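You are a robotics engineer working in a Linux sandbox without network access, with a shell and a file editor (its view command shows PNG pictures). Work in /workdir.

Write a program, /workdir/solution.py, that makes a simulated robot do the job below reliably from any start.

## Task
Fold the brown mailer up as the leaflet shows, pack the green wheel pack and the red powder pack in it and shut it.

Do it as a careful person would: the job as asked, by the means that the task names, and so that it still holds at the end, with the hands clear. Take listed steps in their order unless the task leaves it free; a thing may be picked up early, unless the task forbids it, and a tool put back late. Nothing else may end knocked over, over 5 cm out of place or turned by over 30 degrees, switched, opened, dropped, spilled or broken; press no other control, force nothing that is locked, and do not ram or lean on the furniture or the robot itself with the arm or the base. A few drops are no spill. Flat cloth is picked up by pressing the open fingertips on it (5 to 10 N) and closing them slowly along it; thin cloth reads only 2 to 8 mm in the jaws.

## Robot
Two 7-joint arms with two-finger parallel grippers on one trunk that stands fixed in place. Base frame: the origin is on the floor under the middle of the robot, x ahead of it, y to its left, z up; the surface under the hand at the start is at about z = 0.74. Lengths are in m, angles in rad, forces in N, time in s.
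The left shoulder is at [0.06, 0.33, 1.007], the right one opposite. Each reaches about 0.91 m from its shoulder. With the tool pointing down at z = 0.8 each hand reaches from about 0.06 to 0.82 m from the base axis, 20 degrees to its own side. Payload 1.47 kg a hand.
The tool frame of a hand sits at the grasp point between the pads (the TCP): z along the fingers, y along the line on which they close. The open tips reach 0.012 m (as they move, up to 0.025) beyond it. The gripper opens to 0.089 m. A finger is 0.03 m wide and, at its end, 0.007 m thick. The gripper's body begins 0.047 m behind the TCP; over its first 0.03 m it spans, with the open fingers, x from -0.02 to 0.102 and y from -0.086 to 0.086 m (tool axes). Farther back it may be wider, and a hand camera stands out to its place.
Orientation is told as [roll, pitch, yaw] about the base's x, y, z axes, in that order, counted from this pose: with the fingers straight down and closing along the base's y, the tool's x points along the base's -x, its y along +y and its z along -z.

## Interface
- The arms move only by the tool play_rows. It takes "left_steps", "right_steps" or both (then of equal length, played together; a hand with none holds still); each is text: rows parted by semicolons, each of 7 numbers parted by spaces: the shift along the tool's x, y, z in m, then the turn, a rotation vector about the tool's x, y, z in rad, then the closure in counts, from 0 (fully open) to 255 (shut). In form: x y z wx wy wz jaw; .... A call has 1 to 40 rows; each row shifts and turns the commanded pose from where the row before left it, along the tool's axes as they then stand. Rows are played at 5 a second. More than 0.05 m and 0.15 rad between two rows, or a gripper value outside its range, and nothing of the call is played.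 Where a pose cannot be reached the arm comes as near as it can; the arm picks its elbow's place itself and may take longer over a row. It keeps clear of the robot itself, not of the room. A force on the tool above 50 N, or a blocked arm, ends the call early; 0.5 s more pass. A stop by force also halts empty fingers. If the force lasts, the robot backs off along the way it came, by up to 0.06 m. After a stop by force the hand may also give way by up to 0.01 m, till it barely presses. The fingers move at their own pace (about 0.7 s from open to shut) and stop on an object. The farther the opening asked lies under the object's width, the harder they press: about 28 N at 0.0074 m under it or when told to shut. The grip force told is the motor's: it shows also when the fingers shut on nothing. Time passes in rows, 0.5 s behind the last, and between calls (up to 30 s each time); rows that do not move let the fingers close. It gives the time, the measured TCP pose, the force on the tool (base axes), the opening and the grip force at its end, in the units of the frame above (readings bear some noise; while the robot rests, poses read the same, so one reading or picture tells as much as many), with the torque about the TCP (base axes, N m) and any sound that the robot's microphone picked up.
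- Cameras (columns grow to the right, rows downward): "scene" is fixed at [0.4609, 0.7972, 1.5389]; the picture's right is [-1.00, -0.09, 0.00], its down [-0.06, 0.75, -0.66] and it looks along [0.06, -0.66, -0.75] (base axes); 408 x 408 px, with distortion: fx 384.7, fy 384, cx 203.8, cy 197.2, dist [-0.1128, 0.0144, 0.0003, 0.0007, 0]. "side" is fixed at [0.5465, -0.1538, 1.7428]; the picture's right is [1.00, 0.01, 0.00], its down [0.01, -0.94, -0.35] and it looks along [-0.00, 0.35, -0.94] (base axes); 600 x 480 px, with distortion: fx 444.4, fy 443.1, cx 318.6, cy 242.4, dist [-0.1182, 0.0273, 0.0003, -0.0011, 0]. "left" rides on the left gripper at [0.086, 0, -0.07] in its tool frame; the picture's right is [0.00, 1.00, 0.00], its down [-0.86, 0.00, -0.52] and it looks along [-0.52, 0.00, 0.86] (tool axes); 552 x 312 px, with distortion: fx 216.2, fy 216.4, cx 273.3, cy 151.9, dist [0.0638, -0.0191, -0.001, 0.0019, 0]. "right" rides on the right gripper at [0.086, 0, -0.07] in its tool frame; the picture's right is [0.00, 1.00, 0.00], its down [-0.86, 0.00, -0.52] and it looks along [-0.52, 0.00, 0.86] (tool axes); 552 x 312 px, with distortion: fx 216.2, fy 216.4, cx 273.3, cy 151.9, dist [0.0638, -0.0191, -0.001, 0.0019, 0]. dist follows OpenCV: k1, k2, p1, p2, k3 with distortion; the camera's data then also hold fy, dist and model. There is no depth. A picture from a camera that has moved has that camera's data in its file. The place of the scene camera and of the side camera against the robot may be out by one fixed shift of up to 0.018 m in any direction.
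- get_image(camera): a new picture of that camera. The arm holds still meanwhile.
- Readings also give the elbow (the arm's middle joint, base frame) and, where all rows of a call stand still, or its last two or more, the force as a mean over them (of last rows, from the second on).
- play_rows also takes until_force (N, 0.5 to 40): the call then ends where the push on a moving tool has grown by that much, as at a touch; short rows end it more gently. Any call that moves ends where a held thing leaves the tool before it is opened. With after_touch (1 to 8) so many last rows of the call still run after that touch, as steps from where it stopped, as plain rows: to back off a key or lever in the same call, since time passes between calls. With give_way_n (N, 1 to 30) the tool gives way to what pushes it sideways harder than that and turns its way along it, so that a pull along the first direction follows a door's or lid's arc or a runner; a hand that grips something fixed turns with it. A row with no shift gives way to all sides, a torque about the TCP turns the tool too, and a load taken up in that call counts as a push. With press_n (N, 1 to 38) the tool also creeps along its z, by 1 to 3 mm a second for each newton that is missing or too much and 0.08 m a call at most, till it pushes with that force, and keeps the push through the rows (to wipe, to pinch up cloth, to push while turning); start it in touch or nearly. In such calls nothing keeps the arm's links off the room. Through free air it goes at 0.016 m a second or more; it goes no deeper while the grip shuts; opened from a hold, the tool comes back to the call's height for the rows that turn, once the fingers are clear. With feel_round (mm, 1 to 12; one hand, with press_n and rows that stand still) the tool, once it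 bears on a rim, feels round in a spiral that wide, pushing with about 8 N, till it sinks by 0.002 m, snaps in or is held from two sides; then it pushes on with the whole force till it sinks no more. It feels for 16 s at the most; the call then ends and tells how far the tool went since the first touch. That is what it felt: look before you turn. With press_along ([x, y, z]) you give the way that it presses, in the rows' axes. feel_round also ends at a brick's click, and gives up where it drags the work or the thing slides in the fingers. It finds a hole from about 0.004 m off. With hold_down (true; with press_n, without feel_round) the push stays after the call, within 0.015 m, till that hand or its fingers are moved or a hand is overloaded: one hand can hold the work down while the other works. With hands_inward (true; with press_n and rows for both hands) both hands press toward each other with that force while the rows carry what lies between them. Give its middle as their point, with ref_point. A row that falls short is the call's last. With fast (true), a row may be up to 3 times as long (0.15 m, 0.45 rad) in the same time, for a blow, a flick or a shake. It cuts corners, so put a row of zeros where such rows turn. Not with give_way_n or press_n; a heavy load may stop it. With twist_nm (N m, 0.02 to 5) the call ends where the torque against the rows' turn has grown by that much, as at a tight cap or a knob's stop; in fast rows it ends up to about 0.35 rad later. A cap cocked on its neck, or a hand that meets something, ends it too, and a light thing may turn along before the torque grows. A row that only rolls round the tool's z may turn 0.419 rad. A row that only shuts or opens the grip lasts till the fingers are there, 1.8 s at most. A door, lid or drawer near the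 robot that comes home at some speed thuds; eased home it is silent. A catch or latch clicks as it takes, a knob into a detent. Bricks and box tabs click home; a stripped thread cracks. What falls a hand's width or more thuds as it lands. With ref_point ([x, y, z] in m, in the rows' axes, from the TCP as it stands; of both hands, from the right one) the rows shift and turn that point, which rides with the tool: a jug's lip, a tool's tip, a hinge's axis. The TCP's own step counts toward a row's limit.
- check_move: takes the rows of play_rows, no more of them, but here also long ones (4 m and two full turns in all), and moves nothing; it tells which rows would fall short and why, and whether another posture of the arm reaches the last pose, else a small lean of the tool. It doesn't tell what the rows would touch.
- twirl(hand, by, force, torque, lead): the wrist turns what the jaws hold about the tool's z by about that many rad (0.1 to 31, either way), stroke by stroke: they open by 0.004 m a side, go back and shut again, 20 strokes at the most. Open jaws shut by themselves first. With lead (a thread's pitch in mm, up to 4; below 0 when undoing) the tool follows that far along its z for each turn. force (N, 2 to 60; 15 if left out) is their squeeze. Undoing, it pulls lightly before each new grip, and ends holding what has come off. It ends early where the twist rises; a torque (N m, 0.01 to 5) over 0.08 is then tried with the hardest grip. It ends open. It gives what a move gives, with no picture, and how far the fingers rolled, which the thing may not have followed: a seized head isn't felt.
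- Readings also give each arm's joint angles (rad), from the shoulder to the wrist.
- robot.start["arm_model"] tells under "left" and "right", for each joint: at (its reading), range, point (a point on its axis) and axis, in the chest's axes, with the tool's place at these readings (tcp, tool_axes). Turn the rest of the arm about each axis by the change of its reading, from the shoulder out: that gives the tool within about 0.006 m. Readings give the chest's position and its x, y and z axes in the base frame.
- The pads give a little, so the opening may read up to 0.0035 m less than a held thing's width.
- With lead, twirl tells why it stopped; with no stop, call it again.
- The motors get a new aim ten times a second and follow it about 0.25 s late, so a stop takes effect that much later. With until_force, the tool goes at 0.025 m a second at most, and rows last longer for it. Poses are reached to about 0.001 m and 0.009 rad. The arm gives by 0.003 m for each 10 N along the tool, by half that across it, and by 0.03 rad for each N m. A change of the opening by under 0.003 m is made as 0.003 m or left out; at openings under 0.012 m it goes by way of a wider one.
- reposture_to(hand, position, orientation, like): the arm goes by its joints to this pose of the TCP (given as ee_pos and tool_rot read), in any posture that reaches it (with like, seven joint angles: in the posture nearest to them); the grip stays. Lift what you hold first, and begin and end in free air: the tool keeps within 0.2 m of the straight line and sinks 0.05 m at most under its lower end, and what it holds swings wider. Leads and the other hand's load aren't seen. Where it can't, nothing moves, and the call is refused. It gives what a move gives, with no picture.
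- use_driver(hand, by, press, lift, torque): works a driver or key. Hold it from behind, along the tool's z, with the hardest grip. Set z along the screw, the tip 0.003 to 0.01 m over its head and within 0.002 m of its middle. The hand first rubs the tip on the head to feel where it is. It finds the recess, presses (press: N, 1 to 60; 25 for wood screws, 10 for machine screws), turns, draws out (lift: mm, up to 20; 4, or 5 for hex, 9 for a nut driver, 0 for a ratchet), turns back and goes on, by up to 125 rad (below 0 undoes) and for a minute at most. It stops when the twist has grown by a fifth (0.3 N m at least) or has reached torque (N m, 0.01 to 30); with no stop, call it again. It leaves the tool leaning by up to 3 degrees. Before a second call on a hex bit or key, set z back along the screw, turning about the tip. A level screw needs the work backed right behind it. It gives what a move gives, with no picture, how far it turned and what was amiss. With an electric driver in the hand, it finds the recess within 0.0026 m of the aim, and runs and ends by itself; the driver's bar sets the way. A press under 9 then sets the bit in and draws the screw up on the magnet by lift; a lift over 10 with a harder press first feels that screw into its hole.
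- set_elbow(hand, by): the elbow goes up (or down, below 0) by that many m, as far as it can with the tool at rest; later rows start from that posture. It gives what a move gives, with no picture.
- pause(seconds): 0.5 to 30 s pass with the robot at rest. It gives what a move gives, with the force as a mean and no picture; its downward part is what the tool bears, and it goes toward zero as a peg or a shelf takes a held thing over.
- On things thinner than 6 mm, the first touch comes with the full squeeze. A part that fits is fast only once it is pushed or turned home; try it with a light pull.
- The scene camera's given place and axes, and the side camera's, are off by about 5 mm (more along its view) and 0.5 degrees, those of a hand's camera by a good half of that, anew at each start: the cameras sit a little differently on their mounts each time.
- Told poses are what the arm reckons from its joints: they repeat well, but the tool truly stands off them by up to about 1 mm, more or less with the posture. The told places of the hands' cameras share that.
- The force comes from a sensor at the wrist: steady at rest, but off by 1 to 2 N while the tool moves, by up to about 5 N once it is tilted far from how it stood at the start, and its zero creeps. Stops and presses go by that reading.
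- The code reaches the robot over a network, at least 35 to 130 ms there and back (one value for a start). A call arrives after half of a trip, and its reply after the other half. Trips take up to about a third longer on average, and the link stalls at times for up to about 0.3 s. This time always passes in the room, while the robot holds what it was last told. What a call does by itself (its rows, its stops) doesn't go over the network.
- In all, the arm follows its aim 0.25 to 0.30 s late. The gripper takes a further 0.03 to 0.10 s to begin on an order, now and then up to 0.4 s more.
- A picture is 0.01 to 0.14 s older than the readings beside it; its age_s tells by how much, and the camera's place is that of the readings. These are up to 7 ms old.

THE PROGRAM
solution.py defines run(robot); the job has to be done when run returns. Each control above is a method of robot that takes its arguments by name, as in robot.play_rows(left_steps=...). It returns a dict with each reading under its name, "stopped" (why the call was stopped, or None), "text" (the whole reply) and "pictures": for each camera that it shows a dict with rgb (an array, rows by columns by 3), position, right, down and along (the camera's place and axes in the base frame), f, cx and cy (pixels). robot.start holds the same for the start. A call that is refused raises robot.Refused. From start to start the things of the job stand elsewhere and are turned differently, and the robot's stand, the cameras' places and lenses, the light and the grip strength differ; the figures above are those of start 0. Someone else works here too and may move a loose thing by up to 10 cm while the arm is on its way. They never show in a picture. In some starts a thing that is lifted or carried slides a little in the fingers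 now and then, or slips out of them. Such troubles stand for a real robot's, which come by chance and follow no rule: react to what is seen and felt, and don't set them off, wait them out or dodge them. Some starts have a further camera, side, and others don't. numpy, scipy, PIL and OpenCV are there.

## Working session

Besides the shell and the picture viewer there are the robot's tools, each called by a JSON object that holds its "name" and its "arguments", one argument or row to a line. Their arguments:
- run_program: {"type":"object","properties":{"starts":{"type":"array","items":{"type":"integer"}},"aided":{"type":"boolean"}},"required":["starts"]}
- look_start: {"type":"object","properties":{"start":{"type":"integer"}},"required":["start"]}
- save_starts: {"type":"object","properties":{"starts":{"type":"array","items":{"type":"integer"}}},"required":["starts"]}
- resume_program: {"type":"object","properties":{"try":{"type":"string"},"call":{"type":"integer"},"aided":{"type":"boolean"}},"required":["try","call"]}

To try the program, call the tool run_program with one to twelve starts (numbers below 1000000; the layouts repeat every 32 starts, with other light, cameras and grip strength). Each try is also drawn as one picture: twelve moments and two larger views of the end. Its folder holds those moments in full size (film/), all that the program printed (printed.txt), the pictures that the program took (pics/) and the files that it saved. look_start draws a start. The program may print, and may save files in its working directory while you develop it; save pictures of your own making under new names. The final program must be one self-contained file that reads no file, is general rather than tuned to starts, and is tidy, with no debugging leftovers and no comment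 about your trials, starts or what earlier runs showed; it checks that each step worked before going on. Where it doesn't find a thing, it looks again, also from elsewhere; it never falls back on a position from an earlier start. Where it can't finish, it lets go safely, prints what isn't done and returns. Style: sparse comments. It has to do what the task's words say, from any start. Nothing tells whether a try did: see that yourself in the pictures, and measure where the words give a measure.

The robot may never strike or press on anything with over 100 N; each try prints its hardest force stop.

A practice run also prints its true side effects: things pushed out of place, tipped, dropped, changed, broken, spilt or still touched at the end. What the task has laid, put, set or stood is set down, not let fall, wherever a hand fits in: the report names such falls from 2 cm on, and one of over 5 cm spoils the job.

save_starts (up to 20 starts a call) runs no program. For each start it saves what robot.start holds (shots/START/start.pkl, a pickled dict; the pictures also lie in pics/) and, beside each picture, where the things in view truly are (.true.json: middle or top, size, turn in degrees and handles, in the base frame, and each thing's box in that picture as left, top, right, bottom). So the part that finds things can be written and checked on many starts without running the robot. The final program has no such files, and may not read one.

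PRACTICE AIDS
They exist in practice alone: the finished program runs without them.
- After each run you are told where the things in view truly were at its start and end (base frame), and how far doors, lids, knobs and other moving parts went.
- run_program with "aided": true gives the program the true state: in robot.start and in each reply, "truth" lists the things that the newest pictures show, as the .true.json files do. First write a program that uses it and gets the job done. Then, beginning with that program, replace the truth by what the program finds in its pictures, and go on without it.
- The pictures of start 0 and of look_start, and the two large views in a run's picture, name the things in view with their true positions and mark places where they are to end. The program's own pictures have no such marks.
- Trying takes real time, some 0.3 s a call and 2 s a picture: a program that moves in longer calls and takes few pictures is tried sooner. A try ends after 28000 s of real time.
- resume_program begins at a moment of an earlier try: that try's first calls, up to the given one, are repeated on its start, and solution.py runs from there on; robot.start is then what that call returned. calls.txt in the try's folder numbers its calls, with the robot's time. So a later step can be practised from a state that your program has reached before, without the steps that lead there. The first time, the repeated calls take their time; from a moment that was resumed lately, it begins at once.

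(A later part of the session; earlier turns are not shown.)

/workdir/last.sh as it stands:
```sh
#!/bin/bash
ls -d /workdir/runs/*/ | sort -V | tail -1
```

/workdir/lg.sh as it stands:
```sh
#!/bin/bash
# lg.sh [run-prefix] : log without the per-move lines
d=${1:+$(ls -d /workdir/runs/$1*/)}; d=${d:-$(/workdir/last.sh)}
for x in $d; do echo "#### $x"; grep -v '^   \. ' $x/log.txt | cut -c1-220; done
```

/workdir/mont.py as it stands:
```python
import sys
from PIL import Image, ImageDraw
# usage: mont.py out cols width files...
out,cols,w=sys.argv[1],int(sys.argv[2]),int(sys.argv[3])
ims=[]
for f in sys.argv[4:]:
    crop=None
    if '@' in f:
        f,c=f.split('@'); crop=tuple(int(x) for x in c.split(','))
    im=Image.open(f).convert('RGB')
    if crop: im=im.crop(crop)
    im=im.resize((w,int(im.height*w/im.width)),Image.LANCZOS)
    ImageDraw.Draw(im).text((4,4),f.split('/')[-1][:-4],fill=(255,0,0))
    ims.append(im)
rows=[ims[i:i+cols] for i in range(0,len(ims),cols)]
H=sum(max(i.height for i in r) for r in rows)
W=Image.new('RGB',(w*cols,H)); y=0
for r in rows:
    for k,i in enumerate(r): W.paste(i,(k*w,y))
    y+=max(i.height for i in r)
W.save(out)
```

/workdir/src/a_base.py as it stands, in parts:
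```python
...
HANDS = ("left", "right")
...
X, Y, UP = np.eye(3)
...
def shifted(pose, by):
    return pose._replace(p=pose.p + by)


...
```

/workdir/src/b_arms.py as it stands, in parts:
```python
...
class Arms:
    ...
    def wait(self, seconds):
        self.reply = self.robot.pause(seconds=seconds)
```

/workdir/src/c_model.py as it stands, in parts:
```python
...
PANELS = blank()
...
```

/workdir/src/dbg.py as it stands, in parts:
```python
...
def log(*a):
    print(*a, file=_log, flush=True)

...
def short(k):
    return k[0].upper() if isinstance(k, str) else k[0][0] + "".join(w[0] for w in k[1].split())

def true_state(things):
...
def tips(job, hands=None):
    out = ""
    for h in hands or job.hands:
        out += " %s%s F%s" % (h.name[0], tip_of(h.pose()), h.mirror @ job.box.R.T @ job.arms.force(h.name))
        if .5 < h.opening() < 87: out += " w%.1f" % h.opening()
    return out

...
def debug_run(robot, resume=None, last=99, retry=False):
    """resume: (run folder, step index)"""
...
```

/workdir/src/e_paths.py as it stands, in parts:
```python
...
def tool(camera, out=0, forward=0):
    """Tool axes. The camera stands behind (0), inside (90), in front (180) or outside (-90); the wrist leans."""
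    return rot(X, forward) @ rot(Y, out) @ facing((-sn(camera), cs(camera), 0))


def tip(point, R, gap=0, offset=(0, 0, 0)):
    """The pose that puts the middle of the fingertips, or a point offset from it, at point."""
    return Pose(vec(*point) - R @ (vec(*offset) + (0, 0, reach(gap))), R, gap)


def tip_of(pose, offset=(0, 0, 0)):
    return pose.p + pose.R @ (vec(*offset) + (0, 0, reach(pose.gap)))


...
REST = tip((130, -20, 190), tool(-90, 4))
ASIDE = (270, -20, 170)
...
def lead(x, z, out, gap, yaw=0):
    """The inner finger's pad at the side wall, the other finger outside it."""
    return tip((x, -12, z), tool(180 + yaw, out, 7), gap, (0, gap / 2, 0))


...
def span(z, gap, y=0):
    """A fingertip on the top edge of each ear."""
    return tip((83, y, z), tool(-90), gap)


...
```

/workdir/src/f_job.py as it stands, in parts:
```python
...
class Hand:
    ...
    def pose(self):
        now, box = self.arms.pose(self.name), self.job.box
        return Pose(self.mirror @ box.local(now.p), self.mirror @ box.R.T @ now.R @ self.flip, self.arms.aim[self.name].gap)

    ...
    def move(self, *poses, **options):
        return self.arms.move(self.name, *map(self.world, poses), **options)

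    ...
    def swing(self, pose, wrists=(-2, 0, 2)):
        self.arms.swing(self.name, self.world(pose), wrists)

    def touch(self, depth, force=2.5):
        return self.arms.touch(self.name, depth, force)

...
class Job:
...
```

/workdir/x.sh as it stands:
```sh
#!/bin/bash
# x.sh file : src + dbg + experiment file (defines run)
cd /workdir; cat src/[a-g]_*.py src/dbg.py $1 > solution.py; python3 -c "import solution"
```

```bash
cd /workdir && ./lg.sh; grep '^   \. ' $(./last.sh)/log.txt | tail -8 | cut -c1-220
```

```text
#### /workdir/runs/056_start20/
== 7 roll the right side c144 t352 g[-448.6   53.6   10. ] y20 r[265.1 120.    9. ] y-10
 L0 c145 t352 r ag0.93/155 at(487 2 -89) e(0.1 -0.5 0.2) | F79/79 B74/74
 L1 c155 t380 r ag0.85/122 at(488 3 -90) e(-0.4 0.2 -0.1) | F79/79 B74/74 ro41/40
 L2 c158 t383 lr ag0.93/281 at(488 3 -90) e(-0.1 -0.6 0.1) | F79 B74/74
 L3 c164 t394 r ag0.88/113 at(489 3 -90) e(-0.3 0.5 -0.5) | F92/93 B82/83 lfe85/90
  >> c168 ['stopped in row 36 (right hand): the held thing left the tool; the commanded pose is now the measured one']
 L4 c178 t434 r ag0.42/46 at(495 4 -93) e(-2.2 3.5 -1.9) | F90/92 B85/89 L0/-8 lfe85/90 ro47 rt80/38 ri100/65
  File "solution.py", line 1113, in fold_right_side
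    self.roll_wall(self.right)
    ~~~~~~~~~~~~~~^^^^^^^^^^^^
  File "solution.py", line 1104, in roll_wall
    self.check((hand.name, "outer"), 80)
    ~~~~~~~~~~^^^^^^^^^^^^^^^^^^^^^^^^^^

== END c179 t434 FAIL 7 roll the right side: the right outer stands at 47 degrees | e(-2.2 3.5 -1.9) F92 B89 L-8 lfe90 lbe86 rt38 ri65 g[-449.7   17.8   10. ] y24 r[258.5 129.    9. ] y-6
   . c169 t415 n36 l[79.7 -5.7 48.8] F[ 0.3 -5.2 15.1] w53.1 r[ 80.1 -11.8  13.3] F[-1.1  0.6  0.3] w11.1 | e(-1.0 -0.5 0.9) F91 B88 lfe90 lbe86 rfe90 rbe90 ro90 rt68 ri112
   . c170 t416 n3 l[79.5 -5.8 48.7] F[ 0.2 -4.9 15.1] w53.1 r[ 80.5 -11.6  13.5] F[-2.4  0.9  0.5] w10.5 | e(-1.0 -0.6 1.0) F91 B88 lfe90 lbe86 rfe90 rbe90 ro90 rt68 ri112
   . c171 t418 n3 l[79.5 -5.7 48.6] F[ 0.3 -6.1 16.4] w53.1 r[ 80.9 -11.6  13.6] F[2.2 1.  2.6] w9.7 | e(-1.0 -0.6 1.0) F91 B88 lfe90 lbe86 rfe90 rbe90 ro90 rt68 ri112
   . c172 t420 n3 l[79.6 -5.5 48.5] F[ 0.1 -5.7 16.1] w53.1 r[ 79.9 -12.3  13.6] F[-0.5 -0.6  0.3] w36.3 | e(-1.0 -0.9 0.9) F91 B88 lfe90 lbe86 rfe90 rbe89 ro89 rt63 ri102
   . c173 t422 n4 l[79.5 -5.9 47.8] F[-0.  -4.9 15.7] w53.1 r[ 80.2 -11.9  73.1] F[ 0.3 -0.2  0.3] | e(-1.2 -1.3 0.8) F92 lfe90 lbe86 rfe89 rbe89 ro87 rt51 ri81
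   . c174 t424 n1 l[79.5 -6.2 47.6] F[-0.6 -4.8 15. ] w53.1 r[ 76.9 -10.   68. ] F[-0.8 -2.2 14. ] | e(-1.2 -1.3 0.8) F91 lfe90 lbe86 rfe89 rbe89 ro86 rt69 ri66
   . c175 t426 n2 l[79.8 -5.  47. ] F[-0.1 -3.7 14.3] w53.1 r[270.8 -20.  169.2] F[ 0.  -0.8  0.5] | e(-1.1 -1.6 0.8) F92 B89 L-7 lfe90 lbe86 rfe89 rbe85
   . c177 t434 n1 l[79.8 -5.1 46.5] F[-0.5 -4.6 14.9] w53.1 r[129.3 -20.2 189.9] F[ 0.4 -0.6  0.4] | e(-1.1 -1.7 0.9) F92 B89 L-8 lfe90 lbe86 rt38 ri65
```

```bash
cd /workdir && grep '^   \. ' $(./last.sh)/log.txt | tail -18 | head -11 | cut -c1-220; sed -n '231,290p' steps.py | cut -c1-220; grep -vE '^ *(>>|$)' runs/040_start4/log.txt | cut -c1-190 | head -30
```

```text
   . c154 t380 n2 l[35.1  0.5  4.5] F[ 0.6 -1.1 19.8] r[130.2 -20.2 189.3] F[ 0.2 -0.1  0.2] | e(0.4 -0.7 0.1) F79 B74 lfe85 lbe83 rfe85 rbe85 ro40
   . c156 t383 n2 l[133.8 -23.2 176.6] F[-0.1 -0.1 -0.3] r[130.9 -20.1 190. ] F[ 0.3 -0.3  0.3] | e(-0.4 0.2 -0.1) B74 lfe85 lbe83 rfe85 rbe85 ro40
   . c159 t385 n2 l[84.7 -2.5 64.7] F[ 0.1 -0.7  0.9] w76.4 r[130.7 -19.7 189.9] F[ 0.5 -0.3  0.5] | e(-0.1 -0.5 0.2) F79 B73 lfe85 lbe83
   . c160 t386 n1 STOP l[84.6 -1.4 64.3] F[ 0.3 -0.3  1.3] w76.4 r[130.7 -19.7 190. ] F[ 0.2 -0.3  0.3] | e(-0.1 -0.5 0.2) F80 B72 lfe86 lbe83
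   . c161 t390 n16 l[82.1 -1.6 60.1] F[ 0.2 -2.1  6.3] w42.8 r[130.8 -19.8 190. ] F[ 0.4 -0.3  0.2] | e(-0.1 -0.5 0.4) F92 B78 lfe90 lbe83
   . c162 t392 n3 l[82.3 -2.8 59.7] F[-0.3  0.4  4.8] w50.4 r[130.7 -19.7 190. ] F[ 0.4 -0.3  0.2] | e(-0.1 -0.5 0.4) F91 B79 lfe90 lbe83
   . c163 t394 n7 l[82.1 -3.9 57.1] F[ 2.5 -6.1 15.8] w52.5 r[130.7 -20.  190.1] F[ 0.4 -0.3  0.2] | e(-0.1 -1.3 0.1) F93 B83 lfe90 lbe83
   . c165 t395 n1 l[81.8 -6.8 56.9] F[ 2.9 -6.2 15.6] w52.5 r[269.8 -19.3 169.7] F[ 0.1 -0.4  0.2] | e(-0.4 0.5 -0.5) F93 B83 lfe90 lbe84 rfe88
   . c167 t406 n17 l[80.8 -5.1 49.8] F[ 1.5 -3.6 14.8] w53.1 r[124.9 -11.1 108.1] F[ 1.  -0.5  0.5] w65.9 | e(-0.7 1.1 0.9) F92 B87 lfe90 lbe84 rfe89 ro88 rt5 ri4
   . c169 t415 n1 l[79.7 -5.7 48.8] F[ 0.3 -5.2 15.1] w53.1 r[ 80.1 -11.8  13.3] F[-1.1  0.6  0.3] w11.1 | e(-1.0 -0.5 0.9) F91 B88 lfe90 lbe86 rfe90 rbe90 ro90 rt68 ri112
   . c169 t415 n36 l[79.7 -5.7 48.8] F[ 0.3 -5.2 15.1] w53.1 r[ 80.1 -11.8  13.3] F[-1.1  0.6  0.3] w11.1 | e(-1.0 -0.5 0.9) F91 B88 lfe90 lbe86 rfe90 rbe90 ro90 rt68 ri112
def lead(A, h, x, z, out, g=28, fwd=7, y=-12, yaw=0):
    """pose with the pad's tip edge of the inner finger at x, z"""
    s = SIDE[h]; R = A.tool(h, 180 + yaw, out, fwd); sy = np.sign(R[:, 1] @ A.B.v(-s, 0, 0))
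    return A.B.p(s * x, y, z) - R @ np.array([0, sy * g / 2, tipz(g)]) / 1000, R, jaw_of(g)

def roll_pose(A, h, f):
    d = I(f, [0, 60, 90, 135, 158, 180], [42, 52, 55, 53, 58, 51])
    x = 83.3 - 6.7 * sn(f / 2) - d * sn(f) + 1.5 * cs(f); z = 64.5 + 6.7 * cs(f / 2) + d * cs(f) + 1.5 * sn(f)
    x += I(f, [80, 100], [6, 0]); z += I(f, [0, 60, 120, 180], [0, 2, 2, 0])
    return lead(A, h, x, z, I(f, [105, 155, 160, 180], [9, -7, -7, 3]), I(f, [90, 150, 160, 180], [4, 6, 5, -1]) + 86 - x if f >= 90 else 66)

def side_roll(A, h):
    G = 66
    def push(t):
        return lead(A, h, 83.3 + 132 * cs(t) + 9, I(t, [30, 60, 80, 90], [56, 104, 114, 113]), 8, G, yaw=I(t, [40, 80], [YAW, 0]))
    w = lead(A, h, 225, 150, 8, G, yaw=YAW); posture(A, h, w[0], w[1], -2.5)
    A.one(h, [lead(A, h, 225, 56, 8, G, yaw=YAW)])
    A.one(h, [push(t) for t in range(30, 91, 4)]); A.pic(h); A.st("up", [h])
    for a, b in ((0, 45), (45, 90), (90, 120), (120, 160), (160, 170), (170, 180)):
        A.one(h, [roll_pose(A, h, f) for f in range(a + 5, b + 1, 5)]); A.pic(h); A.st("f%d" % b, [h])
    A.one(h, [lead(A, h, 78, 14, 3, 4)] * 3); A.pic(h); A.st("squeeze", [h])
    A.one(h, [lead(A, h, 78, 13, 0, 4)] * 3); A.st("level", [h])
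    A.one(h, [lead(A, h, 62, 14, 0, 36)] * 3); A.st("open", [h])
    A.one(h, [lead(A, h, 62, 80, 0, 36), lead(A, h, 80, 80, 0, 0), lead(A, h, 80, 80, 0, 0), lead(A, h, 80, 73, 0, 0)]); A.pic(h); A.st("above", [h])
    A.touch(h, 14, 18); A.st("seat", [h]); A.up(h, 40); A.pic(h); A.st("end", [h])

def span(A, h, x, z, g, y=0):
    R = A.tool(h, -90)
    return A.B.p(SIDE[h] * x, y, z) - R[:, 2] * tipz(g) / 1000, R, jaw_of(g)

def hold_ears(A, h):
    A.one(h, [span(A, h, 83, 110, 76), span(A, h, 83, 72, 76)]); A.pic(h)
    assert A.touch(h, 14, 3); z = A.B.inv(A.pose(h)[0])[2] - tipz(76); A.st("ears %.1f" % z, [h])
    for gs in ((72, 68, 64, 60), (56, 52, 48, 44)):
        A.one(h, [span(A, h, 83, z - I(g, [44, 76], [7.5, 2]), g) for g in gs for _ in range(2)]); A.pic(h); A.st("g%d" % gs[-1], [h])
    A.one(h, [span(A, h, 83, z - 7.5, 50, -3)] * 3); A.st("ease", [h])
    A.one(h, [A.cmd[h]] * 7, press_n=16, hold_down=True); A.pic(h); A.st("held", [h])

TRAY = {"front": 89, "back": 89, **{(n, s): a for s in (-1, 1) for n, a in (("ear_back", 90), ("ear_front", 90), ("outer", 90), ("top", 82), ("inner", 98))}}
PACKS = {"left": ("green wheel pack", 48, 20), "right": ("red powder pack", 42, 18)}
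LEAN = 15
def put_pose(A, h, x, z, g):
    R = A.tool(h, 180, 0, LEAN)
    return A.B.p(SIDE[h] * x, I(z, [15, 60, 100], [3, -3, -15]), z) - R[:, 2] * tipz(PACKS[h][1]) / 1000, R, jaw_of(g)

def pack(A, h, x):
    name, width, tall = PACKS[h]; T = truth(A.last)[name]; c = np.array([*T["centre"][:2], 0.74]); K = Kin(START, h)
    def pose(a, z, g):
        u = np.array([cs(a), sn(a), 0]); R = rd(np.cross(UP, u), LEAN) @ frame(-UP, u)
        return c + UP * z / 1000 - R[:, 2] * tipz(width) / 1000, R, jaw_of(g)
    a = min((T["yaw"], T["yaw"] + 180), key=lambda a: abs(K.solve(*pose(a, 10, 0)[:2])[0][6] + 1.2))
    w = pose(a, 110, 80); posture(A, h, w[0], w[1])
    A.one(h, [pose(a, 60, 80)]); A.pic(h)
    A.one(h, [pose(a, 7, 80), pose(a, 7, 0), pose(a, 7, 0), pose(a, 7, 0)]); A.st("grip", [h])
    A.one(h, [pose(a, 110, 0)]); A.st("lifted", [h])
    w = put_pose(A, h, 280, 110, 0); posture(A, h, w[0], w[1], -2.5)
    A.one(h, [put_pose(A, h, x, 100, 0)]); A.pic(h)
    A.one(h, [put_pose(A, h, x, 70, 0), put_pose(A, h, x, 20, 0)], step=.015); A.touch(h, 12, 2.5); A.st("down", [h]); z = A.B.inv(A.pose(h)[0] + A.pose(h)[1][:, 2] * tipz(width) / 1000)[2]
    A.one(h, [put_pose(A, h, x, z, width + 7)] * 3); A.st("open", [h])
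    A.one(h, [put_pose(A, h, x, 100, width + 7)]); A.pic(h); A.st("up", [h])
posture left [ 0.15 -0.22 -0.    2.52  0.16  0.7  -2.64] 0.0 got [0.124, -0.22, 0.026, 2.513, 0.171, 0.707, -2.651] None
up         t=362 l[-124.1  -11.2  103.5] F[-1.   0.1 -0.2] w65.5 oF[ 0.7 -1.8 18. ] | M[0.507, -0.002, 0.741] y-84.0 t0 lfe=89 rfe=90 lbe=89 rbe=90 lo=87 lt=8 li=4 ro=90 rt=82 ri=97 lw=-1 rw
f45        t=364 l[-84.7 -10.5  98.6] F[-2.4 -0.1  0. ] w65.9 oF[ 1.7 -2.2 18.8] | M[0.507, -0.002, 0.742] y-84.0 t1 B~88 LID=-1 lfe=90 rfe=90 lbe=90 lo=90 lt=26 li=13 ro=90 rt=82 ri=97 lw=-
f90        t=367 l[-57.7 -10.8  64.2] F[-1.5 -0.1  1. ] w63.2 oF[ 0.8 -1.5 17.8] | M[0.507, -0.002, 0.741] y-84.0 t0 F=88 lfe=90 rfe=90 lbe=90 lo=90 lt=75 li=11 ro=90 rt=82 ri=97 lw=-1 rw=6
f120       t=369 l[-60.6 -10.9  38.7] F[ 0.  -0.6  1.3] w60.8 oF[ 0.8 -1.4 17.6] | M[0.507, -0.002, 0.741] y-84.0 t0 F=88 B=88 lfe=89 lbe=89 lo=89 lt=98 li=18 ro=90 rt=82 ri=97 lw=-1 rw=6
f160       t=372 l[-72.8 -12.5  15. ] F[0.9 0.6 1.3] w34.7 oF[ 0.7 -1.3 17.9] | M[0.507, -0.002, 0.741] y-84.0 t0 F=88 B=88 lfe=90 lbe=90 lo=90 lt=99 li=59 ro=90 rt=82 ri=97 lw=-1 rw=6
f170       t=373 l[-75.2 -12.1  15.4] F[ 1.2 -2.6  5.3] ERR2.4 w25.0 oF[ 0.8 -1.1 17.5] | M[0.507, -0.002, 0.741] y-84.0 t0 F=88 B=88 lfe=89 lbe=89 lo=89 lt=86 li=79 ro=90 rt=82 ri=97 lw=-1 
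f180       t=374 l[-79.2 -11.8  15.8] F[-0.3 -0.8  5. ] ERR2.1 w14.4 oF[ 0.5 -0.9 17.3] | M[0.507, -0.002, 0.741] y-84.0 t0 F=88 B=88 lfe=90 lbe=90 lo=90 lt=71 li=104 ro=90 rt=82 ri=97 lw=-1
squeeze    t=376 l[-81.3 -11.7  15.5] F[-0.1  0.5  3.8] ERR1.6 w10.5 oF[ 0.3 -0.8 17.8] | M[0.507, -0.002, 0.741] y-84.0 t0 F=88 B=88 lfe=90 lbe=90 lo=90 lt=71 li=109 ro=90 rt=82 ri=97 lw=-1
level      t=377 l[-81.7 -11.6  15.1] F[-3.9 -2.4  7.2] ERR2.4 w9.7 oF[ 0.3 -0.7 17.3] | M[0.507, -0.002, 0.741] y-84.0 t0 F=88 B=88 lfe=90 lbe=90 lo=90 lt=75 li=105 ro=90 rt=82 ri=97 lw=-1 
open       t=379 l[-79.9 -11.7  13.4] F[-0.4  0.  -0.2] w35.5 oF[ 0.3 -1.  17.6] | M[0.507, -0.002, 0.741] y-84.0 t0 F=88 B=88 lfe=90 lbe=90 lo=90 lt=77 li=102 ro=90 rt=82 ri=97 lw=-1 rw=6
above      t=381 l[-80.2 -11.9  73. ] F[-0.4 -0.3  0.1] oF[ 0.4 -0.9 17.3] | M[0.507, -0.002, 0.741] y-84.0 t0 B~88 F=88 LID=-1 lfe=90 lbe=90 lo=90 lt=78 li=101 ro=90 rt=82 ri=97 lw=-1 rw=6
seat       t=384 l[-79.3 -11.6  68.3] F[-0.5 -0.4  1.8] oF[ 0.3 -0.7 17. ] | M[0.507, -0.002, 0.741] y-84.0 t0 B~89 F=89 LID=-1 lfe=90 lbe=90 lo=90 lt=82 li=98 ro=90 rt=82 ri=97 lw=-1 rw=6
end        t=384 l[-80.6 -11.9 107.6] F[ 0.   0.1 -0.8] oF[ 0.3 -1.  16.9] | M[0.507, -0.002, 0.741] y-84.0 t0 B~89 LID=-1 lfe=90 rfe=90 lbe=90 lo=90 lt=82 li=98 ro=90 rt=82 ri=97 lw=-1 rw=6
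free       t=385 l[-80.1 -11.6 107.5] F[-0.3  0.1 -0.1] r[ 86.3 -10.8 112.7] F[0.2 0.2 0.1] ERR8.0 | M[0.507, -0.001, 0.741] y-84.0 t0 B~89 LID=-1 lfe=90 rfe=90 lbe=90 lo=90 lt=82 li=98 ro=9
```

```bash
cd /workdir && cat >> src/dbg.py <<'E'


def mid(robot, run, index, call, body, gaps=None):
    """runs body(job) from any call of a run, with the place taken from the truth"""
    def step(job):
        job.robot.calls = call; job.arms.reply = robot.start
        job.arms.aim = {h: job.arms.pose(h) for h in HANDS}
        for h, g in (gaps or {}).items(): job.arms.aim[h] = job.arms.aim[h]._replace(gap=g)
        job.state.update({k: v for k, v in true_state(robot.start["truth"]).items() if k != "tilt"})
        body(job)
    plan = Job.plan
    Job.plan = lambda job: plan(job)[:index] + [("experiment", lambda: step(job))]
    debug_run(robot, resume=(run, index))

def note(job, tag, *keys):
    T = true_state(job.robot.things)
    log("T %s c%d%s | %s" % (tag, job.robot.calls, tips(job), " ".join("%s%.1f" % (short(k), T[k]) for k in PANELS if k in T and short(k) in keys)))
E
cat > exp/x2.py <<'E'

def body(job):
    hand = job.right; K = "ro", "rt", "ri", "F", "B"
    note(job, "start", *K)
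    hand.move(*[lead(78, 14, 3, 4)] * 3); note(job, "squeeze", *K)
    for z in (13, 12, 10, 8, 6):
        hand.move(*[lead(78, z, 0, 4)] * 3); note(job, "z%d" % z, *K)
    hand.move(*[lead(70, 8, 0, 20)] * 3); note(job, "open", *K)
    hand.move(*[lead(62, 14, 0, 36)] * 3); note(job, "open", *K)

def run(robot):
    mid(robot, "056_start20", 7, 169, body, dict(left=50, right=4))
E
./x.sh exp/x2.py
```

```text
(no output)
```

{"name": "resume_program", "arguments": {
  "try": "056_start20",
  "call": 169,
  "aided": true
}}

```text
start 20: the program ran to its end; ended at 425 s after 8 calls; force stops 0; side effects: ml box left back ear is still touched; ml box right inner is still touched; ml box left front ear is still touched; ml box left dust is still touched; picture: runs/057_start20/film.png
truly, at the start (base frame, m): brown mailer middle [0.499, 0.034, 0.741], turned -101.0 degrees; green wheel pack middle [0.536, 0.452, 0.75], turned -69.0 degrees; brown mailer inside top [0.503, 0.033, 0.743], turned -101.0 degrees; red powder pack middle [0.541, -0.193, 0.749], turned -101.0 degrees; brown mailer left inner wall middle [0.533, 0.215, 0.741], turned to 0.0 degrees (shut 90.0, open 0.0); brown mailer right inner wall middle [0.465, -0.147, 0.741], turned to 0.0 degrees (shut 90.0, open 0.0); brown mailer right wall top middle [0.472, -0.113, 0.741], turned to 0.0 degrees (shut 90.0, open 0.0); brown mailer left wall top middle [0.527, 0.181, 0.741], turned to 0.0 degrees (shut 90.0, open 0.0); brown mailer right outer wall middle [0.478, -0.079, 0.741], turned to -0.0 degrees (shut 90.0, open 0.0); brown mailer left front ear middle [0.435, 0.151, 0.741], turned to -0.0 degrees (shut 90.0, open 0.0); brown mailer right front ear middle [0.397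, -0.053, 0.741], turned to -0.0 degrees (shut 90.0, open 0.0); brown mailer left outer wall middle [0.52, 0.147, 0.741], turned to -0.0 degrees (shut 90.0, open 0.0); brown mailer right back ear middle [0.563, -0.084, 0.741], turned to 0.0 degrees (shut 90.0, open 0.0); brown mailer front wall middle [0.415, 0.049, 0.741], turned to 0.0 degrees (shut 90.0, open 0.0); brown mailer left back ear middle [0.601, 0.12, 0.741], turned to 0.0 degrees (shut 90.0, open 0.0); brown mailer back wall middle [0.583, 0.018, 0.741], turned to -0.0 degrees (shut 90.0, open 0.0)
truly, at the end (base frame, m): brown mailer middle [0.49, 0.002, 0.742], turned -91.0 degrees; green wheel pack middle [0.536, 0.452, 0.75], turned -69.0 degrees; brown mailer inside top [0.494, 0.002, 0.743], turned -91.0 degrees; red powder pack middle [0.61, -0.261, 0.749], turned -99.0 degrees; brown mailer right front ear middle [0.459, -0.078, 0.772], turned to 89.5 degrees (shut 90.0, open 0.0); brown mailer right outer wall middle [0.488, -0.082, 0.774], turned to 89.4 degrees (shut 90.0, open 0.0); brown mailer right inner wall middle [0.488, -0.068, 0.778], turned to 104.2 degrees (shut 90.0, open 0.0); brown mailer right wall top middle [0.488, -0.079, 0.807], turned to 61.3 degrees (shut 90.0, open 0.0); brown mailer left front ear middle [0.463, 0.082, 0.771], turned to 89.9 degrees (shut 90.0, open 0.0); brown mailer left back ear middle [0.523, 0.083, 0.772], turned to 85.4 degrees (shut 90.0, open 0.0); brown mailer left outer wall middle [0.493, 0.117, 0.742], turned to 0.5 degrees (shut 90.0, open 0.0); brown mailer left lid wing middle [0.556, 0.096, 0.857], turned to -0.7 degrees (shut 90.0, open 0.0); brown mailer front wall middle [0.437, 0.003, 0.773], turned to 91.4 degrees (shut 90.0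, open 0.0); brown mailer left wall top middle [0.494, 0.152, 0.742], turned to -0.4 degrees (shut 90.0, open 0.0); brown mailer back wall middle [0.545, 0.0, 0.773], turned to 88.4 degrees (shut 90.0, open 0.0); brown mailer right lid wing middle [0.55, -0.095, 0.857], turned to 1.2 degrees (shut 90.0, open 0.0)
truly, parts that move: brown mailer left inner wall turns from 90 (shut) to 0 (open) degrees: 0 at the start, 0 to 0.4 on the way, 0.4 at the end; brown mailer right inner wall turns from 90 (shut) to 0 (open) degrees: 0 at the start, 0 to 112.5 on the way, 104.2 at the end; brown mailer right wall top turns from 90 (shut) to 0 (open) degrees: 0 at the start, 0 to 67.8 on the way, 61.3 at the end; brown mailer left wall top turns from 90 (shut) to 0 (open) degrees: 0 at the start, -0.5 to 0 on the way, -0.4 at the end; brown mailer right outer wall turns from 90 (shut) to 0 (open) degrees: -0 at the start, -0 to 90.1 on the way, 89.4 at the end; brown mailer left front ear turns from 90 (shut) to 0 (open) degrees: -0 at the start, -0 to 90.4 on the way, 89.9 at the end; brown mailer right front ear turns from 90 (shut) to 0 (open) degrees: -0 at the start, -0 to 89.6 on the way, 89.5 at the end; brown mailer left outer wall turns from 90 (shut) to 0 (open) degrees: -0 at the start, -0 to 0.5 on the way, 0.5 at the end
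```

```bash
cd /workdir && ./lg.sh
```

```text
#### /workdir/runs/057_start20/
== 7 experiment c144 t352 g[-448.6   53.6   10. ] y20 r[265.1 120.    9. ] y-10
T start c169 l[80.6 -7.6 48.8] F[ 0.2 -5.2 15.1] w53.1 r[ 79.3 -11.1  13.6] F[-1.1  0.6  0.3] w11.1 | F91.4 B87.5 ro90.1 rt67.5 ri112.4
T squeeze c170 l[80.5 -7.5 48.6] F[-0.2 -4.9 14.7] w53.1 r[ 79.8 -11.5  13.5] F[-3.2  2.1  0.3] w10.5 | F91.4 B87.5 ro90.0 rt67.5 ri112.5
T z13 c171 l[80.5 -7.4 48.4] F[ 0.1 -6.1 16.3] w53.1 r[ 80.2 -11.6  13.6] F[-0.5  0.6  2.1] w9.2 | F91.4 B87.5 ro90.1 rt67.6 ri112.4
T z12 c172 l[80.5 -7.4 48.4] F[-0.2 -5.7 16.2] w53.1 r[ 80.2 -11.5  13.6] F[0.2 0.  5.2] w9.2 | F91.4 B87.6 ro90.1 rt67.6 ri112.4
T z10 c173 l[80.5 -7.4 48.4] F[-0.3 -5.6 15.6] w53.1 r[ 80.2 -11.5  13.6] F[ 1.5 -2.2  9.1] w9.2 | F91.4 B87.6 ro90.1 rt67.6 ri112.4
T z8 c174 l[80.5 -7.4 48.3] F[-0.2 -5.2 15.5] w53.1 r[ 80.2 -11.5  13.6] F[ 2.6 -3.6 12.7] w9.2 | F91.4 B87.7 ro90.1 rt67.6 ri112.3
T z6 c175 l[80.6 -7.4 48.3] F[-0.2 -5.3 15.3] w53.1 r[ 80.1 -11.4  13.5] F[ 3.8 -5.5 16.9] w9.2 | F91.4 B87.7 ro90.1 rt67.8 ri112.2
T open c176 l[81.  -7.8 47.6] F[ 0.4 -5.  16.1] w53.1 r[ 79.9 -12.8   7.8] F[-0.5 -0.1 -0.3] w19.5 | F91.4 B88.1 ro89.9 rt64.9 ri110.0
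T open c177 l[80.9 -8.  47.4] F[-0.1 -4.8 15.2] w53.1 r[ 79.7 -12.5  14.2] F[-0.6 -0.   0.2] w35.7 | F91.4 B88.4 ro89.4 rt61.3 ri104.2
== END c177 t425 done | e(-0.3 -0.2 0.3) F91 B88 lfe90 lbe85 rfe90 rbe89 ro89 rt61 ri104 g[-450.9   37.3   10. ] y22 r[260.5 125.3   9. ] y-8
```

```bash
cd /workdir && grep -vE '^ *(>>|$)' runs/038_start4/log.txt | sed -e 's/M\[[^]]*\]//' | cut -c1-170 | head -32; cat exp/e38.py 2>/dev/null | head -30; ls exp | tr '\n' ' '
```

```text
ears 64.5  t=254 l[-83.    0.5  57.2] F[-0.1  0.2  0.7] w76.4 oF[0.2 0.5 0. ] |  y-85.0 t0 F=78 B=75 lfe=86 lbe=83 rw=6
g60        t=256 l[-81.8   1.1  59.3] F[0.1 0.4 4. ] ERR3.2 w60.1 oF[0.1 0.5 0.1] |  y-85.0 t0 F=85 B=81 LID=-2 lfe=88 lbe=85 rw=6
g44        t=259 l[-82.1   0.9  58.6] F[-0.6 -0.2  3.9] ERR2.6 w43.3 oF[ 0.3  0.5 -0.1] |  y-85.0 t0 F=82 B=83 LID=-3 lfe=87 lbe=85 rw=6
ease       t=260 l[-82.3  -2.1  58.2] F[-0.3  0.   4.3] ERR2.9 w50.3 oF[0.2 0.5 0. ] |  y-85.0 t0 F=79 B=83 LID=-1 lfe=86 lbe=84 rw=6
held       t=262 l[-80.9   0.1  49.5] F[-0.5  0.7  9.7] w53.0 oF[0.  0.5 0. ] |  y-85.0 t0 F=90 B=85 LID=-7 lfe=88 lbe=86 lw=-1 rw=6
posture right [ 0.23  0.11 -0.    2.13  0.13  0.89  0.05] 0.0 got [0.161, 0.106, 0.066, 2.138, 0.12, 0.885, 0.058] None
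table 0.4  t=268 r[196.7   1.9   1.4] F[0.4 0.6 0.1] w50.3 oF[-0.5 -2.5 15.8] |  y-85.0 t0 F=92 B=85 LID=-8 lfe=89 lbe=87 rbe=77 lw=-1
edge [213.6 -13.6   0.8] t=270 r[189.9   2.5   2. ] F[ 3.8 -0.3  0.5] w51.1 oF[-0.8 -2.3 15.9] |  y-85.0 t0 F=92 B=85 lfe=89 rfe=91 lbe=87 rbe=77 lw=-1
over       t=274 r[187.4  -1.4  24.2] F[4.5 0.1 0.8] w51.1 oF[-1.  -2.2 15.9] |  y-85.0 t0 F=92 B=85 LID=-8 lfe=89 lbe=87 rbe=77 ro=4 rt=4 ri=4 lw=-1
pried      t=276 r[182.1  -0.9  38.6] F[ 1.2  1.  -0.1] w50.7 oF[-1.6 -2.1 16.1] |  y-85.0 t0 F=92 B=85 LID=-8 lfe=90 lbe=87 rbe=77 ro=10 rt=7 ri=6 lw=-1
s45        t=280 r[147.1  -0.3  93.2] F[ 1.   0.7 -0.1] w50.3 oF[-0.8 -1.1 15.6] |  y-85.0 t0 F=92 B=85 lfe=90 lbe=87 rbe=78 ro=35 rt=10 ri=10 lw=-1 rw=6
s72        t=283 r[ 98.5  -0.8 124. ] F[0.6 0.7 0.1] w50.3 oF[-0.9 -1.3 15.7] |  y-85.0 t0 F=92 B=85 LID=-8 lfe=90 lbe=87 ro=65 rt=8 ri=8 lw=-1 rw=6
s93        t=285 r[ 56.3  -0.4 130. ] F[ 0.7  0.6 -0.3] w50.3 oF[-0.7 -1.5 15.6] |  y-85.0 t0 F=92 B=85 LID=-8 lfe=90 lbe=87 ro=86 rt=7 ri=7 lw=-1 rw=6
free       t=287 r[225.7  -0.2 152.6] F[-0.1  0.2 -0.1] w50.3 oF[-0.8 -1.4 15.6] |  y-85.0 t0 F=92 B=85 LID=-8 lfe=90 lbe=87 rt=1 ri=1 lw=-1 rw=6
posture right [ 0.1  -0.07 -0.    2.35  0.2   0.75 -2.89] 0.0 got [-0.028, -0.075, 0.127, 2.358, 0.22, 0.742, -2.908] None
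up         t=296 r[123.8 -11.  103.5] F[ 0.5  0.2 -0.1] w65.9 oF[-0.2 -1.5 15.2] |  y-86.0 t0 F=92 B=85 lfe=92 rfe=91 lbe=88 ro=88 rt=5 ri=4 lw=-1 rw=6
f45        t=298 r[ 85.  -10.6  98.2] F[1.5 0.3 0.7] w66.3 oF[-0.4 -1.5 15.3] |  y-86.0 t0 F=92 lfe=92 rfe=91 lbe=88 rbe=90 ro=90 rt=25 ri=14 lw=-1 rw=6
f90        t=302 r[ 58.  -11.1  64.2] F[0.8 0.9 2. ] w64.0 oF[-0.  -1.7 15.8] |  y-86.0 t0 F=92 lfe=92 rfe=91 lbe=88 rbe=90 ro=90 rt=68 ri=17 lw=-1 rw=6
f120       t=303 r[ 59.  -10.8  37.4] F[0.7 0.3 2.2] w57.3 oF[-0.1 -2.4 16.1] |  y-86.0 t0 F=91 B=86 lfe=92 rfe=91 lbe=88 rbe=90 ro=90 rt=92 ri=25 lw=-1
f150       t=305 r[ 67.7 -11.8  18.3] F[-0.7  0.9  1.8] w40.2 oF[ 0.1 -2.3 15.9] |  y-86.0 t0 F=91 B=86 lfe=92 rfe=91 lbe=88 rbe=90 ro=90 rt=98 ri=52 lw=-1
f170       t=307 r[ 71.  -11.7  13.1] F[-5.2 -0.1  7.2] ERR5.2 w27.3 oF[ 0.6 -1.6 15.4] |  y-86.0 t0 F=91 B=86 lfe=91 rfe=90 lbe=88 rbe=89 ro=89 rt=96 ri=66 lw=-1
f180       t=308 r[ 76.6 -10.8  13.7] F[-4.6  0.5  8.7] ERR5.9 w17.5 oF[ 0.8 -1.5 15. ] |  y-85.0 t0 F=91 B=86 lfe=90 rfe=90 lbe=87 rbe=89 ro=89 rt=74 ri=97 lw=-1
squeeze    t=309 r[ 80.7 -10.3  13.3] F[ 0.7 -0.6  8.1] ERR3.5 w9.4 oF[ 0.7 -1.8 15.1] |  y-85.0 t0 F=91 B=86 lfe=89 rfe=90 lbe=87 rbe=90 ro=90 rt=72 ri=108 lw=-1
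open       t=311 r[ 77.5 -11.7  10.9] F[-0.   0.7  0.4] w43.7 oF[-0.1 -1.8 15.5] |  y-85.0 t0 F=91 B=86 lfe=89 rfe=90 lbe=87 rbe=90 ro=90 rt=77 ri=102 lw=-1
end        t=312 l[-78.9   0.3  39.5] F[ 0.1 -1.7 15.5] ERR10.2 w55.4 r[ 77.8 -12.4 108.5] F[0.2 0.4 0.2] w43.7 |  y-85.0 t0 F=91 B=86 lfe=89 rfe=90 lbe=87 ro=90 rt=77 ri
c1.py e1.py e10.py e11.py e12.py e13.py e14.py e15.py e16.py e17.py e18.py e19.py e2.py e20.py e21.py e22.py e23.py e24.py e25.py e26.py e27.py e3.py e4.py e5.py e6.py e7.py e8.py e8b.py e9.py x1.py x2.py 
```

```bash
cd /workdir && d=runs/056_start20; ls $d/film; python3 mont.py v/a.png 2 640 $d/film/07*.png@130,40,520,330 $d/film/08*.png@130,40,520,330 $d/film/09*.png@130,40,520,330 $(ls $d/pics/*right.png | tail -2 | head -1)
```

```text
00_226s.png
01_238s.png
02_260s.png
03_274s.png
04_289s.png
05_306s.png
06_348s.png
07_367s.png
08_390s.png
09_414s.png
10_435s.png
11_435s.pngTraceback (most recent call last):
  File "/workdir/mont.py", line 10, in <module>
    im=Image.open(f).convert('RGB')
       ~~~~~~~~~~^^^
    fp = builtins.open(filename, "rb")
FileNotFoundError: [Errno 2] No such file or directory: 'runs/056_start20/film/07*.png'
```

View /workdir/v/a.png

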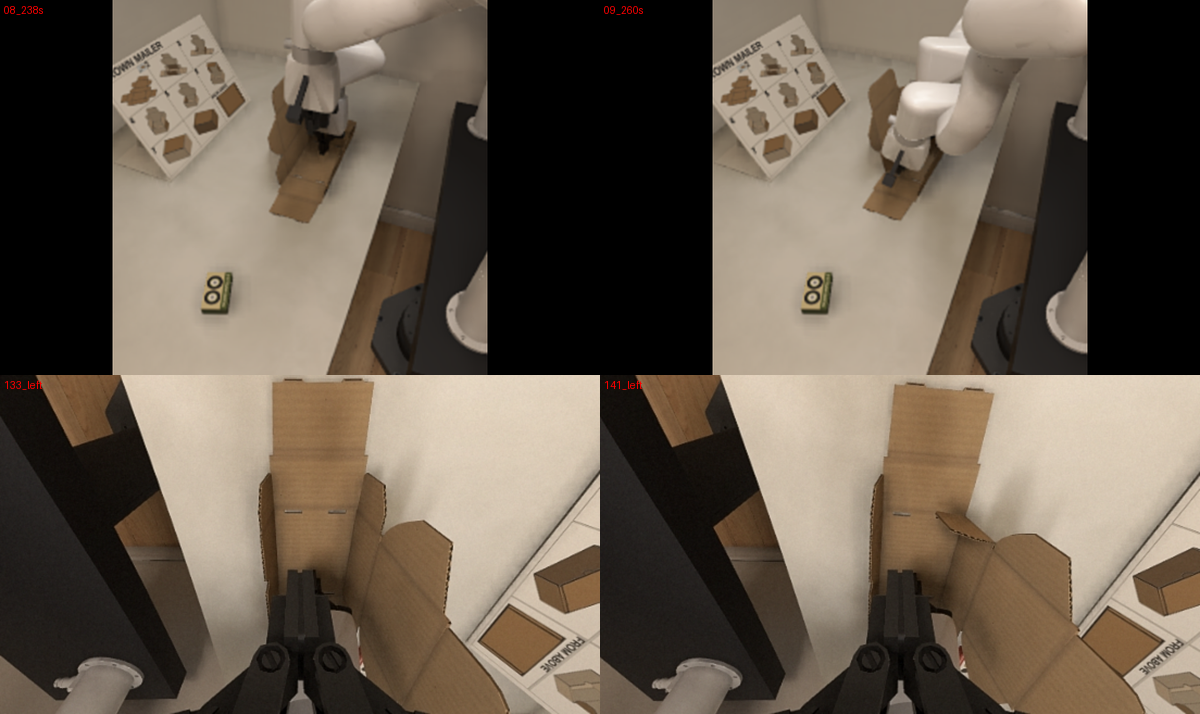

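```bash
cd /workdir && cat > exp/x2.py <<'E'

def body(job):
    hand = job.left; K = "F", "B", "L", "lfe", "lbe"
    def n(tag):
        T = true_state(job.robot.things)
        log("T %s%s | %s" % (tag, tips(job, [hand]), " ".join("%s%.1f" % (short(k), T[k]) for k in PANELS if k in T and short(k) in K)))
    hand.move(span(130, 76), span(72, 76)); hand.touch(14, 3)
    top = tip_of(hand.pose())[2]; n("touch")
    for gap, depth, y in ((76, 4, 0), (68, 6, -1), (60, 8, -2), (52, 10, -3), (52, 13, -3), (52, 16, -3), (52, 16, -6), (46, 16, -6)):
        hand.move(*[span(top - depth, gap, y)] * 3); n("g%d d%d y%d" % (gap, depth, y))
    job.arms.wait(20); n("wait")
    hand.move(span(top + 5, 46, -6), span(130, 46)); n("free")
    hand.move(tip(ASIDE, REST.R))
    R = tool(180, 0, 12)
    hand.swing(tip((225, -10, 150), R), wrists=(-2.5,))
    hand.move(tip((150, -30, 110), R, 30), tip((84, -18, 90), R, 30), tip((84, 2, 18), R, 30)); n("around")
    p = tip((84, 2, 18), R)
    hand.move(*[p] * 4); n("pinch")
    for depth in (3, 6, 9, 12, 15):
        hand.move(*[shifted(p, -depth * UP)] * 3); n("d%d" % depth)
    job.arms.wait(20); n("wait")

def run(robot):
    mid(robot, "056_start20", 7, 158, body)
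E
./x.sh exp/x2.py
```

```text
(no output)
```

{"name": "resume_program", "arguments": {
  "try": "056_start20",
  "call": 158,
  "aided": true
}}

```text
start 20: the program ran to its end; ended at 459 s after 23 calls; force stops 0; side effects: ml box left front ear is still touched; picture: runs/058_start20/film.png
truly, at the start (base frame, m): brown mailer middle [0.499, 0.034, 0.741], turned -101.0 degrees; green wheel pack middle [0.536, 0.452, 0.75], turned -69.0 degrees; brown mailer inside top [0.503, 0.033, 0.743], turned -101.0 degrees; red powder pack middle [0.541, -0.193, 0.749], turned -101.0 degrees; brown mailer left inner wall middle [0.533, 0.215, 0.741], turned to 0.0 degrees (shut 90.0, open 0.0); brown mailer right inner wall middle [0.465, -0.147, 0.741], turned to 0.0 degrees (shut 90.0, open 0.0); brown mailer right wall top middle [0.472, -0.113, 0.741], turned to 0.0 degrees (shut 90.0, open 0.0); brown mailer left wall top middle [0.527, 0.181, 0.741], turned to 0.0 degrees (shut 90.0, open 0.0); brown mailer right outer wall middle [0.478, -0.079, 0.741], turned to -0.0 degrees (shut 90.0, open 0.0); brown mailer left front ear middle [0.435, 0.151, 0.741], turned to -0.0 degrees (shut 90.0, open 0.0); brown mailer right front ear middle [0.397, -0.053, 0.741], turned to -0.0 degrees (shut 90.0, open 0.0); brown mailer left outer wall middle [0.52, 0.147, 0.741], turned to -0.0 degrees (shut 90.0, open 0.0); brown mailer right back ear middle [0.563, -0.084, 0.741], turned to 0.0 degrees (shut 90.0, open 0.0); brown mailer front wall middle [0.415, 0.049, 0.741], turned to 0.0 degrees (shut 90.0, open 0.0); brown mailer left back ear middle [0.601, 0.12, 0.741], turned to 0.0 degrees (shut 90.0, open 0.0); brown mailer back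 wall middle [0.583, 0.018, 0.741], turned to -0.0 degrees (shut 90.0, open 0.0)
truly, at the end (base frame, m): brown mailer middle [0.496, 0.005, 0.742], turned -91.0 degrees; green wheel pack middle [0.536, 0.452, 0.75], turned -69.0 degrees; brown mailer inside top [0.5, 0.005, 0.743], turned -91.0 degrees; red powder pack middle [0.61, -0.261, 0.749], turned -99.0 degrees; brown mailer left front ear middle [0.469, 0.086, 0.77], turned to 88.5 degrees (shut 90.0, open 0.0); brown mailer left outer wall middle [0.499, 0.12, 0.742], turned to 0.3 degrees (shut 90.0, open 0.0); brown mailer left back ear middle [0.536, 0.087, 0.776], turned to 82.0 degrees (shut 90.0, open 0.0); brown mailer left wall top middle [0.499, 0.155, 0.742], turned to -0.4 degrees (shut 90.0, open 0.0); brown mailer front wall middle [0.444, 0.006, 0.773], turned to 92.6 degrees (shut 90.0, open 0.0); brown mailer left inner wall middle [0.5, 0.189, 0.742], turned to 0.4 degrees (shut 90.0, open 0.0); brown mailer back wall middle [0.558, 0.004, 0.772], turned to 76.4 degrees (shut 90.0, open 0.0); brown mailer left lid wing middle [0.58, 0.098, 0.854], turned to -0.4 degrees (shut 90.0, open 0.0); brown mailer lid middle [0.578, 0.003, 0.854], turned to -0.2 degrees (shut 90.0, open 0.0); brown mailer right lid wing middle [0.575, -0.092, 0.854], turned to 1.2 degrees (shut 90.0, open 0.0); brown mailer right inner wall middle [0.493, -0.157, 0.806], turned to 1.1 degrees (shut 90.0, open 0.0); brown mailer right front ear middle [0.466, -0.075, 0.771], turned to 87.8 degrees (shut 90.0, open 0.0)
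truly, parts that move: brown mailer left inner wall turns from 90 (shut) to 0 (open) degrees: 0 at the start, 0 to 0.4 on the way, 0.4 at the end; brown mailer right inner wall turns from 90 (shut) to 0 (open) degrees: 0 at the start, 0 to 6.3 on the way, 1.1 at the end; brown mailer right wall top turns from 90 (shut) to 0 (open) degrees: 0 at the start, 0 to 7 on the way, 1.2 at the end; brown mailer left wall top turns from 90 (shut) to 0 (open) degrees: 0 at the start, -0.5 to 0 on the way, -0.4 at the end; brown mailer right outer wall turns from 90 (shut) to 0 (open) degrees: -0 at the start, -0 to 86.7 on the way, 38.9 at the end; brown mailer left front ear turns from 90 (shut) to 0 (open) degrees: -0 at the start, -0 to 88.5 on the way, 88.5 at the end; brown mailer right front ear turns from 90 (shut) to 0 (open) degrees: -0 at the start, -0 to 88.6 on the way, 87.8 at the end; brown mailer left outer wall turns from 90 (shut) to 0 (open) degrees: -0 at the start, -0 to 0.3 on the way, 0.3 at the end
```

```bash
cd /workdir && ./lg.sh
```

```text
#### /workdir/runs/058_start20/
== 7 experiment c144 t352 g[-448.6   53.6   10. ] y20 r[265.1 120.    9. ] y-10
T touch l[81.9  1.1 65.1] F[ 0.2 -0.2  0.7] w76.4 | F78.9 B73.5 L0.6 lfe85.4 lbe83.0
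T g76 d4 y0 l[82.4  0.8 64.2] F[-0.4  0.3  4.9] w76.9 | F79.1 B73.7 L0.6 lfe85.1 lbe82.4
T g68 d6 y-1 l[82.2  0.6 63.3] F[0.1 0.3 6.8] w67.2 | F84.1 B79.4 L-1.2 lfe85.5 lbe82.8
T g60 d8 y-2 l[82.2  0.5 62.3] F[0.7 0.1 8.3] w57.1 | F88.5 B82.7 L-4.8 lfe85.5 lbe82.8
T g52 d10 y-3 l[81.7 -1.  60. ] F[ 0.8 -0.3  8.5] w50.8 | F91.8 B83.4 L-3.2 lfe85.9 lbe83.3
T g52 d13 y-3 l[81.6 -0.8 59.5] F[ 1.1 -0.8 11.1] w51.2 | F92.5 B83.9 L-4.2 lfe86.0 lbe83.4
T g52 d16 y-3 l[81.6 -0.4 59.1] F[ 2.6 -2.5 15.4] w52.1 | F92.6 B84.1 L-5.0 lfe86.0 lbe83.5
T g52 d16 y-6 l[81.6 -3.7 58. ] F[ 1.5 -2.2 15.2] w52.1 | F92.6 B86.7 L-7.1 lfe86.1 lbe83.5
  >> c168 ['stopped in row 1 (left hand): the held thing left the tool; the commanded pose is now the measured one']
T g46 d16 y-6 l[81.4 -6.8 51.4] F[-0.2 -3.5  7.6] w46.4 | F92.6 B87.5 L-0.2 lfe85.8 lbe83.3
T wait l[81.7 -6.5 50.3] F[-0.2 -2.4  6.1] w46.0 | F92.5 B89.1 L-0.2 lfe85.8 lbe83.1
T free l[ 82.8  -1.1 128.3] F[0.  0.  0.2] w47.3 | F82.3 B78.4 L-0.2 lfe82.7 lbe82.5
T around l[83.7  1.5 18.1] F[ 0.3 -0.2 -0.2] w30.0 | F82.3 B78.4 L-0.2 lfe82.7 lbe82.5
T pinch l[84.1  2.6 18.7] F[-0.   0.5  1.9] w3.2 | F82.3 B77.6 L-0.2 lfe87.7 lbe82.5
T d3 l[83.9  2.7 18.5] F[ 1.2 -0.7  6.4] w2.7 | F82.6 B77.6 L-0.2 lfe87.9 lbe82.5
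T d6 l[83.9  3.5 16.6] F[1.8 0.6 8.5] w2.7 | F84.8 B77.4 L-0.2 lfe88.0 lbe82.4
T d9 l[84.   4.3 14. ] F[1.  1.2 9. ] w2.7 | F88.0 B76.7 L-0.2 lfe87.8 lbe82.1
T d12 l[83.7  5.  11.6] F[1.1 2.1 8.6] w3.2 | F90.8 B76.5 L-0.2 lfe88.1 lbe82.0
T d15 l[83.8  5.1 10. ] F[ 2.7  0.6 12.4] w3.2 | F92.6 B76.4 L-0.2 lfe88.2 lbe82.0
T wait l[83.1  5.  10. ] F[ 1.9  0.5 12.1] w3.2 | F92.6 B76.4 L-0.2 lfe88.5 lbe82.0
== END c181 t459 done | e(2.2 -8.0 1.5) F93 B76 lfe88 lbe82 rfe88 g[-449.    50.9   10. ] y21 r[264.5 120.    9. ] y-9
```

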